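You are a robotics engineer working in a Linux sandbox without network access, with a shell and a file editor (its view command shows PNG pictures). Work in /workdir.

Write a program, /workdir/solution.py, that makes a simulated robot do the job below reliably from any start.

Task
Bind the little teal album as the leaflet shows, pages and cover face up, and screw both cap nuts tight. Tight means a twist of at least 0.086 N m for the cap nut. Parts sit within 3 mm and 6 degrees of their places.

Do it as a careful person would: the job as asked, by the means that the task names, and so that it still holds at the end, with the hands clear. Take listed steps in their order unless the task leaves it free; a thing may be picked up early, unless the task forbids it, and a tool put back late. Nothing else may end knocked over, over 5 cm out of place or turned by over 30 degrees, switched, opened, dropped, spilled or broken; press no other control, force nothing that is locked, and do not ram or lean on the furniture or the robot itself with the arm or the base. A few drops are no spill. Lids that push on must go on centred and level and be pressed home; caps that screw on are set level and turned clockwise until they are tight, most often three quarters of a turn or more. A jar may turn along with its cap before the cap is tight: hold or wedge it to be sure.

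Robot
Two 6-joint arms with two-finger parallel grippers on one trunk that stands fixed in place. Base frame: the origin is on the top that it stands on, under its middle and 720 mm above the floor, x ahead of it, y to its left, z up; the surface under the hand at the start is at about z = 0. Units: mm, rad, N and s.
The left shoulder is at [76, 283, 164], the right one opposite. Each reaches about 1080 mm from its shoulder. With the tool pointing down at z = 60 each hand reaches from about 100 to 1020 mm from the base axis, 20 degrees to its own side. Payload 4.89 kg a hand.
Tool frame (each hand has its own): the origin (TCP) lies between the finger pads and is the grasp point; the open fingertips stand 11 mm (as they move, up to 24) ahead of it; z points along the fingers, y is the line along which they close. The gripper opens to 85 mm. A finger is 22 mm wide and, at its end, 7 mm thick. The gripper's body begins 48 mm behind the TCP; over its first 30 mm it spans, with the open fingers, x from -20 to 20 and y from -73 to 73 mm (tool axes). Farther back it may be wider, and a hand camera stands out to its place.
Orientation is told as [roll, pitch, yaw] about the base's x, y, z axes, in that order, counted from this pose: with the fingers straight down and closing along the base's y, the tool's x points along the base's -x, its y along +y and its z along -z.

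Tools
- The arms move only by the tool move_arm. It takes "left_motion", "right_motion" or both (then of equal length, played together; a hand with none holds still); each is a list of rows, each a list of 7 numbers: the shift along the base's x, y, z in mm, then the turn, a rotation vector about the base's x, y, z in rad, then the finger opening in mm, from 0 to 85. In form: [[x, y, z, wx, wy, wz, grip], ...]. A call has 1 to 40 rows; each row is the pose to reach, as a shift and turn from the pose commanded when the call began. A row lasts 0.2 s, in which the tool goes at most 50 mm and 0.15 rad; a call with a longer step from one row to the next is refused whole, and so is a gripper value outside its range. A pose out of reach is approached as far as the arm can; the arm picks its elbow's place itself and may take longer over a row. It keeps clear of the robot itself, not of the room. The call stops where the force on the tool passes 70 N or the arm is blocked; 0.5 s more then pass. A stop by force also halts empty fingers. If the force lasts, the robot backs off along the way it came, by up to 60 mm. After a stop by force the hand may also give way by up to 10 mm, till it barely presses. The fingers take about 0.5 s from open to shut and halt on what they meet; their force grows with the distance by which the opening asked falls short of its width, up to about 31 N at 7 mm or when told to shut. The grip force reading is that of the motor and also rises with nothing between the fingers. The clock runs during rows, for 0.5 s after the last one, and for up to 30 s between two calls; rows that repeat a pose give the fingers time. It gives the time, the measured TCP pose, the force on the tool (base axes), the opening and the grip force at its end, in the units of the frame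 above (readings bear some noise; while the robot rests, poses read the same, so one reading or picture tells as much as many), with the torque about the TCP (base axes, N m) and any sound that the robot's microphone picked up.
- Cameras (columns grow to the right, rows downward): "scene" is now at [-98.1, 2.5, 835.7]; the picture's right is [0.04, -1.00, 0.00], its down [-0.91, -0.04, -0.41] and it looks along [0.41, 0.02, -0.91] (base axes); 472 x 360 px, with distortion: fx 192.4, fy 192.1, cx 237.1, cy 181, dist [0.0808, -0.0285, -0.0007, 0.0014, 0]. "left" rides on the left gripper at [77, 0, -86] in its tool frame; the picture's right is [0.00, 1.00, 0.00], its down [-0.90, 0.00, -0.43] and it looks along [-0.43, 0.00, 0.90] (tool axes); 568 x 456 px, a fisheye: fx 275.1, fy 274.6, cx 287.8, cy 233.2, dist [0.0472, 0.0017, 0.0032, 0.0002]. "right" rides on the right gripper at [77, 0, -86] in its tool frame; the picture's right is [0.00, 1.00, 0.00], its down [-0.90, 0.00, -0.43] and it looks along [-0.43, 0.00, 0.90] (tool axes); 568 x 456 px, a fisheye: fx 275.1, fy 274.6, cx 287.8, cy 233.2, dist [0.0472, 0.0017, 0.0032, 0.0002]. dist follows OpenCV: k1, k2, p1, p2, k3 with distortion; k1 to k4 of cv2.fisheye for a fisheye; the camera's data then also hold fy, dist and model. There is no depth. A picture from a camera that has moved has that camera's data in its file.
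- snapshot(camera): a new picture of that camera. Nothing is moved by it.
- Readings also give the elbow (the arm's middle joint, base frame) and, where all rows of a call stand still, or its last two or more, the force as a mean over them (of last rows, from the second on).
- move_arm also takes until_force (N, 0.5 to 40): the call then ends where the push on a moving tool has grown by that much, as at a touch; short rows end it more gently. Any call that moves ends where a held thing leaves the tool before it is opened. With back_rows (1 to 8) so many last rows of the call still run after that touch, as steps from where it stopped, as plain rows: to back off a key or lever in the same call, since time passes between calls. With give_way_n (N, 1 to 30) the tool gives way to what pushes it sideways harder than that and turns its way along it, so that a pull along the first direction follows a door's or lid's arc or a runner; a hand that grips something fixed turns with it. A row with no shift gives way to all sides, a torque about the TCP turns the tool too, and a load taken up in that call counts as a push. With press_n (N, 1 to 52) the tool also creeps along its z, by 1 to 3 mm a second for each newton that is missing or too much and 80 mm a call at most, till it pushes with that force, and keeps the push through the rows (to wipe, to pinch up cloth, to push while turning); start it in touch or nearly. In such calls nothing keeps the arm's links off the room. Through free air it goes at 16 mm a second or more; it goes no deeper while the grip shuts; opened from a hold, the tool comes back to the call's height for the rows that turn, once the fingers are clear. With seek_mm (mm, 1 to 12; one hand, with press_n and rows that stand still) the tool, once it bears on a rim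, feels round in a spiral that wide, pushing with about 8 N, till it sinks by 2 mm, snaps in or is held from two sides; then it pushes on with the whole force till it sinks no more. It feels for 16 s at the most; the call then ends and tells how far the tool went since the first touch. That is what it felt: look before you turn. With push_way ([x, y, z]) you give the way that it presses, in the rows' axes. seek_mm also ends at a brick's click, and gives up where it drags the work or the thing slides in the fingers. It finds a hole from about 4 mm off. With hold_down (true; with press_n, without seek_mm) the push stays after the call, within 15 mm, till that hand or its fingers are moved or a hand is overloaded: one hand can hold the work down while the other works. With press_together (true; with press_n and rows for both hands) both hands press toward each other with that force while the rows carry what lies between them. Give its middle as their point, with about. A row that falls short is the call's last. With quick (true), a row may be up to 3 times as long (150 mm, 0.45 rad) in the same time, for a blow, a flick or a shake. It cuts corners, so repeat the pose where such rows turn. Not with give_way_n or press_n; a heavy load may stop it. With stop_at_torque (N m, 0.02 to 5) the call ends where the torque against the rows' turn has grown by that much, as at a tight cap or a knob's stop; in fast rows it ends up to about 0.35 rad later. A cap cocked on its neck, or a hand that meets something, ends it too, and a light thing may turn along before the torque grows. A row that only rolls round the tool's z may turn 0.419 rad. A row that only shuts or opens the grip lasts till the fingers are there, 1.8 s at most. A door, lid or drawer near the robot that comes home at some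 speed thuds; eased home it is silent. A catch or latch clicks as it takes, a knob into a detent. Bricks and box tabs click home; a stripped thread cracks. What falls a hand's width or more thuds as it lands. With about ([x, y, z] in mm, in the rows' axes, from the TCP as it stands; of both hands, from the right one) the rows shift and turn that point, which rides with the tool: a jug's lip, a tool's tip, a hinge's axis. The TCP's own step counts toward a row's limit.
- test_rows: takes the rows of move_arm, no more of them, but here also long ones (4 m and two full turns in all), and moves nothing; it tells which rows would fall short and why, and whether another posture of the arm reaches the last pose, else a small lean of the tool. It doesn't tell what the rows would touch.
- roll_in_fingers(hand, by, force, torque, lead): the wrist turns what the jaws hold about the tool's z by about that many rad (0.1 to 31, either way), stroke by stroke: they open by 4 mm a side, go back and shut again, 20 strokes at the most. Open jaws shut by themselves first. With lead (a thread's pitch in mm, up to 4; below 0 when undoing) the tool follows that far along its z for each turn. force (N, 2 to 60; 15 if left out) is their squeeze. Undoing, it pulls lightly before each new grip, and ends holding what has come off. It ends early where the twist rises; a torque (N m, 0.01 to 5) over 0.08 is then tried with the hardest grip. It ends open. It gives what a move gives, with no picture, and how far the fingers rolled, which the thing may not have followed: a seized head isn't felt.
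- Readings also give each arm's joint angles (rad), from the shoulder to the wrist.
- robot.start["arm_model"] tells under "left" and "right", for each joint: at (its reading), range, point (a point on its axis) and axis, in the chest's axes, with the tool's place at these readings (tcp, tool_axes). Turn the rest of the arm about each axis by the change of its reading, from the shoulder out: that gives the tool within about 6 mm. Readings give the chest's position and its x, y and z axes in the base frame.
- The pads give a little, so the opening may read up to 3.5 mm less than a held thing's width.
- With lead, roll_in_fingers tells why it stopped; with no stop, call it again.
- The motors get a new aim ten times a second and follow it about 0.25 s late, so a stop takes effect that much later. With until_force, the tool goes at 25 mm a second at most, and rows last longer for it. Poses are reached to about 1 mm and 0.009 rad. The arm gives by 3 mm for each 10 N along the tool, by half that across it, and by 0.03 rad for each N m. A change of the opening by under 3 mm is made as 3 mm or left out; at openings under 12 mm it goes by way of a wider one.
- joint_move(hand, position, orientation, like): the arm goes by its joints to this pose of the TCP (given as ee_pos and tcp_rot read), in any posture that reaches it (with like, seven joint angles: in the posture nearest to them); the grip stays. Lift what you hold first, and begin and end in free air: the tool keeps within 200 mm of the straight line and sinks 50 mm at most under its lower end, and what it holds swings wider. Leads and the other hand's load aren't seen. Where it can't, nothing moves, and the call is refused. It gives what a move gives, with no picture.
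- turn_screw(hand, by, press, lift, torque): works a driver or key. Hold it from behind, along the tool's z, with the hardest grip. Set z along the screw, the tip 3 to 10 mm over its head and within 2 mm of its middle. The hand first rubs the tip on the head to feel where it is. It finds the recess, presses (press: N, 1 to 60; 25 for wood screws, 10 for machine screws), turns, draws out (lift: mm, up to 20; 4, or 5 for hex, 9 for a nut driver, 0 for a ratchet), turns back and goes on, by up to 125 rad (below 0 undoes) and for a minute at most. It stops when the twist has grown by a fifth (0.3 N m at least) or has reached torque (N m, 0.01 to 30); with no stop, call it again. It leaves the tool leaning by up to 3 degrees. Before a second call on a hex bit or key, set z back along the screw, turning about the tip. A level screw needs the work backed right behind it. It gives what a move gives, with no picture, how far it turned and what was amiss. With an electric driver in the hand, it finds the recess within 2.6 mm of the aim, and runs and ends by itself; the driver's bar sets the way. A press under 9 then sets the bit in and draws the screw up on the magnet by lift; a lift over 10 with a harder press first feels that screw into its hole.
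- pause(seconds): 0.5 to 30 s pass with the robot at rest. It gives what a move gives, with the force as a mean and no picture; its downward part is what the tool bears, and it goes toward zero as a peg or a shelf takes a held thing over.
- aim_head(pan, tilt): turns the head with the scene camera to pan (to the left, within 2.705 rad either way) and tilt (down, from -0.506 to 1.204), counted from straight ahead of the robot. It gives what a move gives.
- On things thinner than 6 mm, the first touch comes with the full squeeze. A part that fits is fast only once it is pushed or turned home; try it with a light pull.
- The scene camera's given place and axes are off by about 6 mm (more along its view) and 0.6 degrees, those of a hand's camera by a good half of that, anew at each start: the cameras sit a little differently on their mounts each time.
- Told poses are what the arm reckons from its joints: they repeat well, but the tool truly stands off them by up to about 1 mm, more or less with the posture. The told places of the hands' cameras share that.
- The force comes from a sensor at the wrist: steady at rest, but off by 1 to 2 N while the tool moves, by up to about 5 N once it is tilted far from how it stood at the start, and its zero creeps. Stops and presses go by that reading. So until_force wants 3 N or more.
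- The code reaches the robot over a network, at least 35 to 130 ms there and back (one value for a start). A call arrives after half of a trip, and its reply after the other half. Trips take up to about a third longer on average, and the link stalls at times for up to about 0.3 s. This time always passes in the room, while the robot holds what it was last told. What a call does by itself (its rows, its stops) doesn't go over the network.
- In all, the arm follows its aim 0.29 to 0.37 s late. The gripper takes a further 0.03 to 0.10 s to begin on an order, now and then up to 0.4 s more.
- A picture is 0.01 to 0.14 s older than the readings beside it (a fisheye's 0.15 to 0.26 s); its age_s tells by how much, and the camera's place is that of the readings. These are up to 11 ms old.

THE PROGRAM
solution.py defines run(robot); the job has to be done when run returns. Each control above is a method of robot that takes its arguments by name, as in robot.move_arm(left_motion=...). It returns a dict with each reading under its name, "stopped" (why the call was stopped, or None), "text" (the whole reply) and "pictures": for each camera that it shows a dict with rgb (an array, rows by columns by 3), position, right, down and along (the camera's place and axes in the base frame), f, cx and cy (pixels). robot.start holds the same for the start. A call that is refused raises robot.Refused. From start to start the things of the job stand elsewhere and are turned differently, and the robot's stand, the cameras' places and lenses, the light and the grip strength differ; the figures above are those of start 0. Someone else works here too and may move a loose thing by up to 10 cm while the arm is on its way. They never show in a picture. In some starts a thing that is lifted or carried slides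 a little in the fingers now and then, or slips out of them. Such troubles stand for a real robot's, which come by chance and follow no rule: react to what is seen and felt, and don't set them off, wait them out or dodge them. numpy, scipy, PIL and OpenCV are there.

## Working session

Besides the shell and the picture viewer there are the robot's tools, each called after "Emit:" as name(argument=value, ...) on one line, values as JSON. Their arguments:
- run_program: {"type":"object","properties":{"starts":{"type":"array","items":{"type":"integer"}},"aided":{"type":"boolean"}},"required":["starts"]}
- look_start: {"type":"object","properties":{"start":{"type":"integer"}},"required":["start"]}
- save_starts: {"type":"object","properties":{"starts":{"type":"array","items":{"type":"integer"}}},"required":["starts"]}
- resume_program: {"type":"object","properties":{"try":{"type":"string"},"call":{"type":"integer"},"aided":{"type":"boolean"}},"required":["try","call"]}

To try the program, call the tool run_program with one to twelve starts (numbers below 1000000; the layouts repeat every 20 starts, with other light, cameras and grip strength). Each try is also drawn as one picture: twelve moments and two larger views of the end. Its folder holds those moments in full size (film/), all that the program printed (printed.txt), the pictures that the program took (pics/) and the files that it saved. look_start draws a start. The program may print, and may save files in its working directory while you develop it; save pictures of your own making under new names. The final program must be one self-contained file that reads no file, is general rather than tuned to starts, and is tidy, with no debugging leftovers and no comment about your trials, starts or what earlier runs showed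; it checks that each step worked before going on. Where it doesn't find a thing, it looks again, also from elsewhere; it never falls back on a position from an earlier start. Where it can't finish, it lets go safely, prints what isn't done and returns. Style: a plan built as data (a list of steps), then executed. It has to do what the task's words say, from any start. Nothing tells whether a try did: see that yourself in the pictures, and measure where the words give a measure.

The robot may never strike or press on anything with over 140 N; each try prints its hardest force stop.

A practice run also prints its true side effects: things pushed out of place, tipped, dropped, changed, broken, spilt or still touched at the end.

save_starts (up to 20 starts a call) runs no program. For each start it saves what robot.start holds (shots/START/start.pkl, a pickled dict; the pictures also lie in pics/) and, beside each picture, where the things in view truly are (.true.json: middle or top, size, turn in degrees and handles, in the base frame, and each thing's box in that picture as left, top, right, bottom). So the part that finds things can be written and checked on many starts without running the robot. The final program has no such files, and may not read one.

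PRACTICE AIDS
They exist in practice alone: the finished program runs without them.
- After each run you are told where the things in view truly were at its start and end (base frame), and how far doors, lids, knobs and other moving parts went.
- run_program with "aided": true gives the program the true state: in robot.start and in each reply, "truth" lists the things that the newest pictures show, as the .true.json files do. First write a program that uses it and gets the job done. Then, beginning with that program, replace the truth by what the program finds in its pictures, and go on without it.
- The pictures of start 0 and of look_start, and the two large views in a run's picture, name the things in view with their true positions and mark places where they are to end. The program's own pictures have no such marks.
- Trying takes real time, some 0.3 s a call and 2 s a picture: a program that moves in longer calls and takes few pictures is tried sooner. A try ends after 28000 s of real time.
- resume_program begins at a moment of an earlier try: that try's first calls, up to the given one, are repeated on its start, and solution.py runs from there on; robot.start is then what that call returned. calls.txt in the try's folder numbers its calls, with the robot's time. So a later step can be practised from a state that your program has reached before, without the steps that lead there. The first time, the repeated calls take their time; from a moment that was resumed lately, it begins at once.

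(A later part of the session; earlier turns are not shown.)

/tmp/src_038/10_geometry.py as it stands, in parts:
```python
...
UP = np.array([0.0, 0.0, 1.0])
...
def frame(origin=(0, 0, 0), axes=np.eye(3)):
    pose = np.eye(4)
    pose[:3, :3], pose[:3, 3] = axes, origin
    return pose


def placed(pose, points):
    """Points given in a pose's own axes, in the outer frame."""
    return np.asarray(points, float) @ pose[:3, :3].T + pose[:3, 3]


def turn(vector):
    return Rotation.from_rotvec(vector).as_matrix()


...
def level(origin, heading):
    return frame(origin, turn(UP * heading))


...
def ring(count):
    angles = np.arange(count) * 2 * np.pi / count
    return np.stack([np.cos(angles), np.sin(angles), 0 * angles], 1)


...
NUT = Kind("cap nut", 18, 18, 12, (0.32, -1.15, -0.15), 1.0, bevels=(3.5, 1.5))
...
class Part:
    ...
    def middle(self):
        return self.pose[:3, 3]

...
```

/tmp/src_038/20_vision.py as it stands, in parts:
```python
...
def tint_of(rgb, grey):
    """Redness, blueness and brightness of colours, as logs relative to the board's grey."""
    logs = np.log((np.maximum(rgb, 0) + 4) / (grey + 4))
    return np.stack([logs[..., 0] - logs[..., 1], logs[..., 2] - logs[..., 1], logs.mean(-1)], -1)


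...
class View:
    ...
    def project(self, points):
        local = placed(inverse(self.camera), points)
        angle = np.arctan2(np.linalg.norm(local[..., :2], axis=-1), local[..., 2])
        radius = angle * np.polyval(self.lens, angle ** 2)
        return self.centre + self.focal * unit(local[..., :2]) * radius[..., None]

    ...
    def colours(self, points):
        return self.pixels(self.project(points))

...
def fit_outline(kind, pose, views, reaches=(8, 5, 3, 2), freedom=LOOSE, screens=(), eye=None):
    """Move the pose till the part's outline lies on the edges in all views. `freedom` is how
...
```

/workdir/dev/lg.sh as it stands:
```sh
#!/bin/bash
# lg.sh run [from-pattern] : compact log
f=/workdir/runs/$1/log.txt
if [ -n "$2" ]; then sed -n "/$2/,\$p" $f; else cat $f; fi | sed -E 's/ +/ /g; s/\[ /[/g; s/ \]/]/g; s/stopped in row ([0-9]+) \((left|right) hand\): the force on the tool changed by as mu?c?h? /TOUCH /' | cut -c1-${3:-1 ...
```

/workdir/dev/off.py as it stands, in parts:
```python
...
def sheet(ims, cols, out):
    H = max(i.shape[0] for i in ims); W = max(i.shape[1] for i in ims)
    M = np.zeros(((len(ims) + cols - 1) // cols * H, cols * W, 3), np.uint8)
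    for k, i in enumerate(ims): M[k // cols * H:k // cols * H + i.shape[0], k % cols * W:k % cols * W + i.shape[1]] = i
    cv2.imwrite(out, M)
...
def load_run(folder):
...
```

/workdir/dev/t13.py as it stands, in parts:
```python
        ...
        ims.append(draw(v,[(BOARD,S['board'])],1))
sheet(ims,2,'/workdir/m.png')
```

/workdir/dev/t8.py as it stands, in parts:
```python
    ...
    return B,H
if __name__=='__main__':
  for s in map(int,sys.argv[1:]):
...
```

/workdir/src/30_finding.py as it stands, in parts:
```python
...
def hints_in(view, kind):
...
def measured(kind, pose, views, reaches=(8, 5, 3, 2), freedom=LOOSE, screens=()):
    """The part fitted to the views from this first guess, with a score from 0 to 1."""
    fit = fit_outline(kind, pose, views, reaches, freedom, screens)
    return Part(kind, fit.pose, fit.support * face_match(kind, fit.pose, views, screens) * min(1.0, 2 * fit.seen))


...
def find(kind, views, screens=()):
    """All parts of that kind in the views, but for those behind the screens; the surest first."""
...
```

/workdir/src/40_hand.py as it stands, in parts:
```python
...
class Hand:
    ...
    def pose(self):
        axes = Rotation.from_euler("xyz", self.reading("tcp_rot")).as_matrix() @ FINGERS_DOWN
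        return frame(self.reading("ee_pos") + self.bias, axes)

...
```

```bash
cd /workdir; for s in 60 61 62 63 64 65; do echo == $s; dev/lg.sh 040_start$s "PLACE" 150 | grep -E "PLACE|LOOKED|quarter|MISHAP" | sed -E 's/([0-9]\.[0-9]{2})[0-9]+/\1/g' | tr '\n' ';' | sed 's/\[[0-9]*\] quarter/q/g'; echo; done;  dev/lg.sh 040_start63 "PLACE" 150 | head -40
```

```text
== 60
[20] PLACE [259.77 -135.65 6.2] 138.28;[26] LOOKED side [259.77 -135.65 6.2] 2.41;q 13.6 0.1;q 26.4 0.1;[29] LOOKED upturned [259.77 -135.65 6.2] 2.41;q 12.8 0.1;q 25.9 0.0;q 13.1 0.0;q 25.9 0.0;[32] LOOKED upright [259.77 -135.65 6.2] 2.41;[36] PLACE [379.7 -275.71 6.2] -78.34;[42] LOOKED side [379.7 -275.71 6.2] -1.36;q 13.1 0.0;q 26.4 0.1;[45] LOOKED upturned [379.7 -275.71 6.2] -1.36;q 13.6 0.0;q 25.6 0.0;q 12.8 0.3;q 25.6 0.1;[48] LOOKED upright [379.7 -275.71 6.2] -1.36;
== 61
[24] PLACE [429.85 -364.35 6.2] -78.42;[30] LOOKED side [429.85 -364.35 6.2] -1.36;q 12.7 0.0;q 26.0 0.0;[33] LOOKED upturned [429.85 -364.35 6.2] -1.36;q 13.2 0.0;q 26.5 0.0;q 13.2 0.5;q 26.5 0.1;[36] LOOKED upright [429.85 -364.35 6.2] -1.36;[39] MISHAP the cap nut has moved;[44] PLACE [384.98 -144.32 6.2] 88.70;[50] LOOKED side [384.98 -144.32 6.2] 1.54;q 17.6 17.8;q 26.0 0.0;[53] LOOKED upturned [384.98 -144.32 6.2] 1.54;q 18.1 17.3;q 25.6 0.0;q 18.1 17.6;q 26.5 0.1;[56] LOOKED upright [384.98 -144.32 6.2] 1.54;
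== 62
[20] PLACE [250.16 116.02 6.3] -112.89;[26] LOOKED side [250.16 116.02 6.3] -1.97;q 18.1 19.8;q 25.9 0.0;[29] LOOKED upturned [250.16 116.02 6.3] -1.97;q 18.1 19.1;q 25.9 0.0;q 16.3 19.2;[29] MISHAP the left hand was stopped: stopped in row 9 (left hand): the held thing left the tool; the commanded pose is now the measured one;[35] MISHAP the cap nut is no longer where it was;
== 63
[20] PLACE [429.79 -465.37 6.2] -113.73;[26] LOOKED side [429.79 -465.37 6.2] -1.98;q 17.7 19.9;q 26.7 0.1;[29] LOOKED upturned [429.79 -465.37 6.2] -1.98;q 17.7 20.1;q 26.1 0.1;q 18.0 19.9;q 26.1 0.0;[32] LOOKED upright [429.79 -465.37 6.2] -1.98;[36] PLACE [370.41 -45.29 6.2] -90.49;[42] LOOKED side [370.41 -45.29 6.2] -1.57;q 13.2 0.4;q 26.4 0.0;[45] LOOKED upturned [370.41 -45.29 6.2] -1.57;q 13.2 0.5;q 26.4 0.0;q 12.9 0.3;q 26.1 0.1;[48] LOOKED upright [370.41 -45.29 6.2] -1.57;
== 64
[20] PLACE [430.49 -344.84 5.79] -90.74;[26] LOOKED side [430.49 -344.84 5.79] -1.58;q 12.8 0.0;q 25.9 0.0;[29] LOOKED upturned [430.49 -344.84 5.79] -1.58;q 12.8 0.2;q 25.9 0.0;q 12.8 0.0;q 25.9 0.1;[32] LOOKED upright [430.49 -344.84 5.79] -1.58;[36] PLACE [370.06 -124.96 5.8] 80.06;[42] LOOKED side [370.06 -124.96 5.8] 1.39;q 12.8 0.0;q 25.9 0.1;[45] LOOKED upturned [370.06 -124.96 5.8] 1.39;q 12.8 0.0;q 25.9 0.1;q 12.8 0.0;q 25.9 0.0;[48] LOOKED upright [370.06 -124.96 5.8] 1.39;
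== 65
[20] PLACE [429.14 -364.94 5.8] -91.55;[26] LOOKED side [429.14 -364.94 5.8] -1.59;q 13.7 0.2;q 25.6 0.0;[29] LOOKED upturned [429.14 -364.94 5.8] -1.59;q 12.8 0.1;q 25.9 0.1;q 12.8 0.2;q 25.9 0.0;[32] LOOKED upright [429.14 -364.94 5.8] -1.59;[36] PLACE [279.21 -224.87 5.8] 117.70;[42] LOOKED side [279.21 -224.87 5.8] 2.05;q 17.6 19.6;q 25.9 0.1;[45] LOOKED upturned [279.21 -224.87 5.8] 2.05;q 17.6 19.6;q 25.9 0.1;q 17.6 19.7;q 25.9 0.1;[48] LOOKED upright [279.21 -224.87 5.8] 2.05;
[20] PLACE [429.79 -465.37 6.2] -113.73977509160638
[20] feel TOUCH [420.78 -486.84 24.2] hd 66.21 lean [65.5 -29.1] [2.5, -0.5, 0.7]
[26] LOOKED side [429.79 -465.37 6.2] -1.9851335658263662
[26] feel TOUCH [435.78 -452.74 31.8] hd 66.21 lean [-32.7 14.3] [-1.0, -1.3, 0.3]
[26] quarter 17.7 19.9
[26] feel TOUCH [421.68 -483.04 32.9] hd 66.38 lean [49.7 -22.] [1.8, 0.0, 0.9]
[26] quarter 26.7 0.1
[29] LOOKED upturned [429.79 -465.37 6.2] -1.9851335658263662
[29] feel TOUCH [435.28 -453.14 31.7] hd 66.10 lean [-32.6 14.2] [-0.9, -1.5, 0.5]
[29] quarter 17.7 20.1
[29] feel TOUCH [422.38 -482.94 30.7] hd 66.50 lean [49.9 -21.9] [2.1, 0.1, 1.4]
[29] quarter 26.1 0.1
[29] feel TOUCH [435.08 -452.84 31.9] hd 66.21 lean [-32.4 14.2] [-0.9, -1.0, 0.5]
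[29] quarter 18.0 19.9
[29] feel TOUCH [423.58 -480.14 31.2] hd 66.33 lean [37.7 -16.4] [1.6, -0.4, 1.2]
[29] quarter 26.1 0.0
[32] LOOKED upright [429.79 -465.37 6.2] -1.9851335658263662
[32] ===== flip
 <cp 1 t=242.7>
[34] inspect cap nut [224.27 -14. 18.2] hd -0.00 lean [-0. 0.] 0.89
[34] grasp [224.27 -14. 33.26] hd -135.00 lean [0. -0.] open 26.0 grounded False cost 0.0
[35] last look [223.97 -14.38 18.69] hd -0.00 lean [-0. 0.] 0.88
[35] feel None [224.48 -14.14 37.7] hd -135.19 lean [0. -0.1] [0.8, -0.1, 0.8]
[35] feel None [224.58 -13.94 33.6] hd -135.19 lean [0. -0.1] [0.5, -0.2, 0.7]
[35] gripped opening 17.7 force 19.4 [0.3, -0.4, 0.8] short 0.33
[36] in hand [-0.59 -0.04 -15.37] hd 0.00 lean [0.1 0.1] 0.86 was [-0.4 0. -15.3] hd 0.00 lean [0.1 0.1] opening 17.7
[36] PLACE [370.41 -45.29 6.2] -90.49946107199334
[36] feel TOUCH [370.18 -68.04 30.9] hd 89.19 lean [70.9 -1.] [2.3, -0.9, -0.3]
[42] LOOKED side [370.41 -45.29 6.2] -1.5795135669867206
[42] feel TOUCH [370.68 -31.34 31.6] hd 89.30 lean [-35.3 0.1] [-0.4, -1.3, 0.3]
[42] quarter 13.2 0.4
[42] feel TOUCH [370.88 -64.04 35.6] hd 90.50 lean [54.5 -0.8] [2.1, 0.5, 2.4]
[42] quarter 26.4 0.0
[45] LOOKED upturned [370.41 -45.29 6.2] -1.5795135669867206
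[45] feel TOUCH [370.78 -31.04 31.7] hd 89.47 lean [-35.6 0.1] [-0.5, -1.2, 0.2]
[45] quarter 13.2 0.5
[45] feel TOUCH [371.18 -64.64 35.6] hd 89.19 lean [54.7 -0.6] [2.3, 0.4, 2.6]
[45] quarter 26.4 0.0
[45] feel TOUCH [370.08 -31.54 31.6] hd 89.42 lean [-36. 0.5] [-0.6, -1.0, 0.4]
[45] quarter 12.9 0.3
```

```bash
cd /workdir/dev; cat > t21.py <<'EOF'
from off import *
import re
def samples():
    for s in (60,61,62,63,64,65):
        V,_=load_run(f'/workdir/runs/040_start{s}')
        for l in open(f'/workdir/runs/040_start{s}/log.txt'):
            m=re.match(r'\[(\d+)\] LOOKED (\w+) \[(.*?)\] (\S+)',l)
            if m:
                n=6 if m[2]=='side' else 3; i=int(m[1])
                yield s,m[2],np.array(m[3].split(),float),float(m[4]),V[i-n:i]
if __name__=='__main__':
    ims=[]
    for s,tag,spot,yaw,vs in samples():
        for v in vs:
            c=v.project(spot+8*UP).round().astype(int); im=np.clip(v.rgb,0,255).astype(np.uint8)[...,::-1]
            im=cv2.copyMakeBorder(im,40,40,40,40,0)[c[1]+8:c[1]+72,c[0]+8:c[0]+72]
            im=cv2.resize(im,(112,112),interpolation=cv2.INTER_CUBIC); cv2.putText(im,f'{s} {tag[:4]}',(2,10),0,0.35,(255,255,255),1); ims.append(im)
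        if s==62 and tag=='side' and 0: pass
    sheet(ims,12,'/workdir/m.png')
EOF
python3 t21.py
```

```text
(no output)
```

View /workdir/m.png

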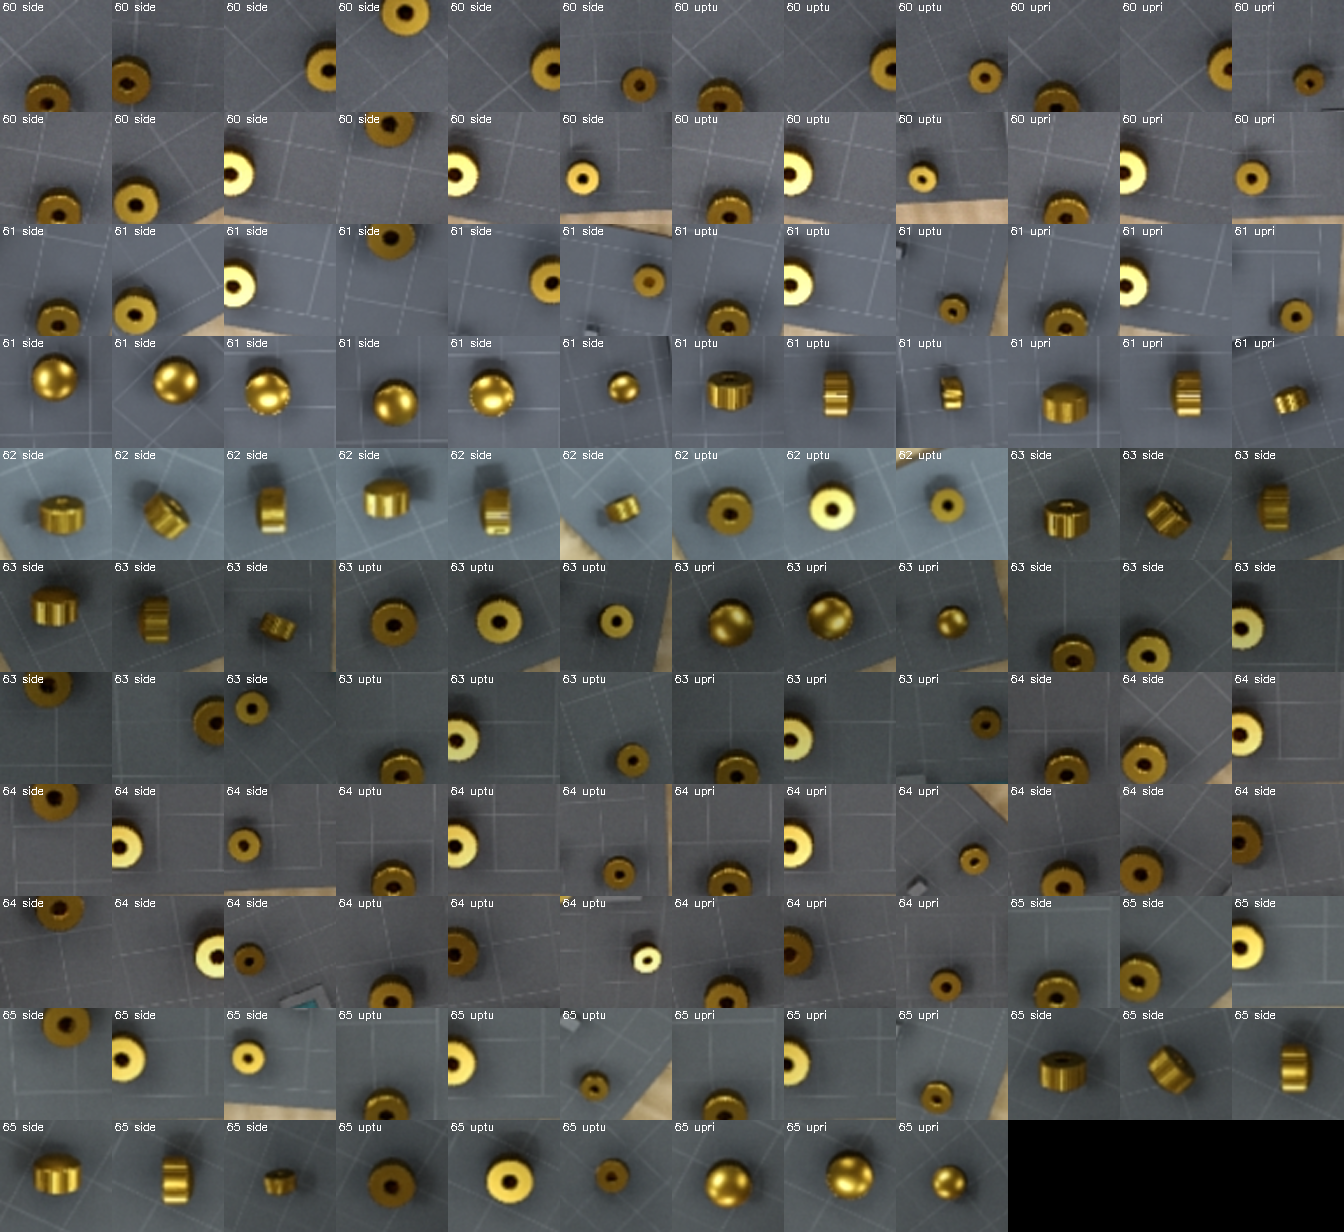

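```bash
cd /workdir/dev; cat > t22.py <<'EOF'
from t21 import *
import dataclasses
TOP=dataclasses.replace(NUT,bevels=(0.3,3.0))
def hole(pose,views):
    out=[]
    for v in views:
        t=tint_of(v.colours(placed(pose,np.vstack([6*ring(12),1.2*ring(4)]))),v.grey)
        out.append((np.median(t[:12,2])-np.median(t[12:,2]), np.ptp(np.percentile(t[:12,2],(15,85)))))
    return np.array(out)
def test(tag,guess,vs):
    up=measured(NUT,guess,vs,(9,7,5,3,2)); fu=fit_outline(NUT,guess,vs,(9,7,5,3,2))
    f=fit_outline(TOP,guess,vs,(9,7,5,3,2))
    S=[]
    for a in np.arange(12)*np.pi/6:
        p=level(up.middle*(1,1,0)+UP*(guess[2,3]-3),a)@frame((6,0,0),turn((0,np.pi/2,0)))
        g=fit_outline(TOP,p,vs,(7,5,3,2)); S.append((g.support,np.degrees(a),placed(g.pose,(0,0,-6))))
    s=max(S,key=lambda x:x[0])
    print(f'{tag:22s} up {up.score:.2f}/{fu.support:.2f} z{up.middle[2]:.1f} | turned {f.support:.2f} z{f.pose[2,3]:.1f} hole {hole(f.pose,vs).ravel()} | side {s[0]:.2f} {s[1]:.0f} z{s[2][2]:.1f}')
if __name__=='__main__':
  for s,tag,spot,yaw,vs in samples():
    c=[p for p in find(NUT,vs[:1]) if np.linalg.norm(p.middle-spot)<40]
    h=min(hints_in(vs[0],NUT),key=lambda h:np.linalg.norm(h.middle-spot))
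    g=frame((*h.middle[:2],18))
    print(s,tag,f'yaw {np.degrees(yaw)%180:.0f} find',[round(p.score,2) for p in c], 'far',[round(p.score,2) for p in find(NUT,vs[-1:]) if np.linalg.norm(p.middle-spot)<40])
    test('  two',g,[vs[0],vs[2 if tag=='side' else 1]])
    if tag=='side': test('  one',g,vs[1:2])
EOF
python3 t22.py
```

```text
60 side yaw 138 find [0.67] far [1.0]
  two                  up 0.46/0.93 z21.9 | turned 0.81 z19.6 hole [1.45 0.14 2.41 0.13] | side 0.65 300 z15.2
  one                  up 0.78/0.98 z17.6 | turned 1.00 z15.9 hole [1.53 0.12] | side 0.64 0 z14.4
60 upturned yaw 138 find [0.48] far [1.0]
  two                  up 0.41/0.87 z21.9 | turned 0.82 z19.2 hole [1.42 0.09 2.43 0.14] | side 0.60 300 z14.8
60 upright yaw 138 find [0.53] far [1.0]
  two                  up 0.53/0.94 z22.6 | turned 0.82 z19.8 hole [1.87 0.1  1.77 0.14] | side 0.58 90 z15.5
60 side yaw 102 find [0.98] far [0.98]
  two                  up 0.38/0.76 z23.5 | turned 0.79 z20.9 hole [1.9  0.12 2.07 0.06] | side 0.57 120 z17.7
  one                  up 0.73/0.95 z19.1 | turned 0.88 z17.3 hole [2.5  0.19] | side 0.86 150 z15.2
60 upturned yaw 102 find [0.98] far [0.6]
  two                  up 0.41/0.73 z23.5 | turned 0.64 z20.9 hole [1.69 0.1  2.56 0.07] | side 0.55 330 z16.4
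60 upright yaw 102 find [0.64] far [1.0]
  two                  up 0.23/0.79 z23.3 | turned 0.76 z21.2 hole [1.47 0.07 2.05 0.06] | side 0.56 150 z16.2
61 side yaw 102 find [0.95] far [1.0]
  two                  up 0.42/0.67 z23.2 | turned 0.68 z20.4 hole [1.52 0.06 2.43 0.05] | side 0.52 150 z16.0
  one                  up 0.49/0.93 z19.5 | turned 0.93 z17.8 hole [2.48 0.17] | side 0.83 150 z15.3
61 upturned yaw 102 find [0.95] far [1.0]
  two                  up 0.35/0.70 z23.4 | turned 0.61 z21.2 hole [1.55 0.04 2.5  0.06] | side 0.57 330 z16.4
61 upright yaw 102 find [1.0] far [0.91]
  two                  up 0.26/0.61 z23.9 | turned 0.73 z21.3 hole [0.98 0.05 2.47 0.06] | side 0.52 150 z16.4
61 side yaw 89 find [1.0] far [0.88]
  two                  up 0.90/0.90 z18.0 | turned 0.85 z15.5 hole [ 0.69  0.82 -0.66  0.54] | side 0.62 300 z11.5
  one                  up 0.86/0.86 z17.7 | turned 0.81 z16.2 hole [0.77 1.13] | side 0.62 120 z13.4
61 upturned yaw 89 find [0.62] far []
  two                  up 0.00/0.00 z23.1 | turned 0.00 z20.6 hole [-0.56  1.02 -0.59  0.68] | side 0.72 90 z16.0
61 upright yaw 89 find [0.62] far []
  two                  up 0.00/0.00 z20.7 | turned 0.00 z20.2 hole [-0.67  0.56 -0.68  0.42] | side 0.68 90 z15.8
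62 side yaw 67 find [0.69] far [0.6]
  two                  up 0.00/0.00 z23.7 | turned 0.00 z20.8 hole [ 0.04  0.86 -0.67  0.82] | side 0.67 60 z14.2
  one                  up 0.52/0.52 z17.9 | turned 0.52 z16.8 hole [-0.25  0.67] | side 0.83 60 z13.9
62 upturned yaw 67 find [0.34] far [1.0]
  two                  up 0.49/0.79 z23.9 | turned 0.75 z21.5 hole [0.91 0.09 2.61 0.11] | side 0.57 150 z14.6
63 side yaw 66 find [0.64] far [0.53]
  two                  up 0.55/0.58 z23.3 | turned 0.50 z21.3 hole [-0.21  1.72 -0.13  0.57] | side 0.62 60 z15.7
  one                  up 0.57/0.57 z16.9 | turned 0.55 z15.6 hole [-0.42  0.72] | side 0.69 60 z13.6
63 upturned yaw 66 find [1.0] far [1.0]
  two                  up 0.74/0.88 z23.0 | turned 0.83 z20.4 hole [1.99 0.09 2.54 0.21] | side 0.58 180 z14.1
63 upright yaw 66 find [0.95] far [0.93]
  two                  up 0.89/0.89 z19.3 | turned 0.83 z16.6 hole [ 0.16  1.13 -0.36  1.12] | side 0.61 210 z11.1
63 side yaw 90 find [0.95] far [1.0]
  two                  up 0.60/0.76 z22.9 | turned 0.73 z20.0 hole [1.39 0.16 2.83 0.13] | side 0.58 90 z18.5
  one                  up 0.52/0.98 z19.7 | turned 0.95 z18.1 hole [2.23 0.22] | side 0.83 120 z15.5
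63 upturned yaw 90 find [0.95] far [1.0]
  two                  up 0.58/0.73 z22.6 | turned 0.70 z19.4 hole [1.46 0.16 2.62 0.12] | side 0.60 90 z17.9
63 upright yaw 90 find [0.88] far [1.0]
  two                  up 0.44/0.68 z23.0 | turned 0.70 z20.6 hole [1.71 0.11 2.61 0.14] | side 0.60 330 z14.7
64 side yaw 89 find [0.95] far [1.0]
  two                  up 0.51/0.73 z23.2 | turned 0.75 z20.8 hole [1.86 0.07 2.31 0.17] | side 0.56 180 z13.1
  one                  up 0.41/1.00 z18.4 | turned 0.90 z16.9 hole [1.84 0.12] | side 0.86 300 z13.9
64 upturned yaw 89 find [0.9] far [1.0]
  two                  up 0.60/0.70 z22.8 | turned 0.67 z20.9 hole [1.2  0.05 2.76 0.19] | side 0.56 150 z15.0
64 upright yaw 89 find [0.95] far [0.45]
  two                  up 0.57/0.76 z23.0 | turned 0.73 z20.6 hole [0.82 0.1  2.98 0.19] | side 0.63 270 z19.5
64 side yaw 80 find [0.98] far [1.0]
  two                  up 0.95/0.95 z22.2 | turned 0.89 z20.1 hole [1.9  0.13 1.72 0.04] | side 0.61 270 z15.8
  one                  up 0.48/1.00 z17.8 | turned 0.93 z16.2 hole [1.91 0.11] | side 0.69 300 z14.8
64 upturned yaw 80 find [1.0] far []
  two                  up 0.78/1.00 z22.2 | turned 0.92 z20.0 hole [2.01 0.11 1.74 0.1 ] | side 0.58 90 z15.8
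64 upright yaw 80 find [0.95] far [1.0]
  two                  up 0.91/0.98 z22.0 | turned 0.90 z19.6 hole [1.97 0.12 1.25 0.07] | side 0.60 210 z13.7
65 side yaw 88 find [0.93] far [1.0]
  two                  up 0.56/0.71 z23.1 | turned 0.68 z20.1 hole [1.24 0.1  2.62 0.19] | side 0.60 90 z17.6
  one                  up 0.54/0.93 z17.8 | turned 0.79 z16.3 hole [1.96 0.14] | side 0.76 120 z14.2
65 upturned yaw 88 find [0.93] far [1.0]
  two                  up 0.75/0.77 z23.6 | turned 0.75 z21.2 hole [0.64 0.12 2.39 0.21] | side 0.58 90 z18.7
65 upright yaw 88 find [0.86] far [1.0]
  two                  up 0.64/0.77 z23.5 | turned 0.65 z20.2 hole [1.46 0.09 2.65 0.21] | side 0.60 90 z17.5
65 side yaw 118 find [0.57] far [0.52]
  two                  up 0.00/0.00 z22.8 | turned 0.00 z20.6 hole [-0.16  0.89 -0.66  0.72] | side 0.73 120 z16.1
  one                  up 0.48/0.48 z15.9 | turned 0.45 z16.0 hole [-0.42  0.47] | side 1.00 120 z13.0
65 upturned yaw 118 find [0.54] far [1.0]
  two                  up 0.42/0.82 z23.6 | turned 0.79 z20.9 hole [1.23 0.14 2.2  0.19] | side 0.61 210 z15.5
65 upright yaw 118 find [0.9] far [1.0]
  two                  up 0.89/0.89 z19.0 | turned 0.79 z16.4 hole [ 0.88  1.03 -0.12  0.79] | side 0.60 180 z12.7
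```

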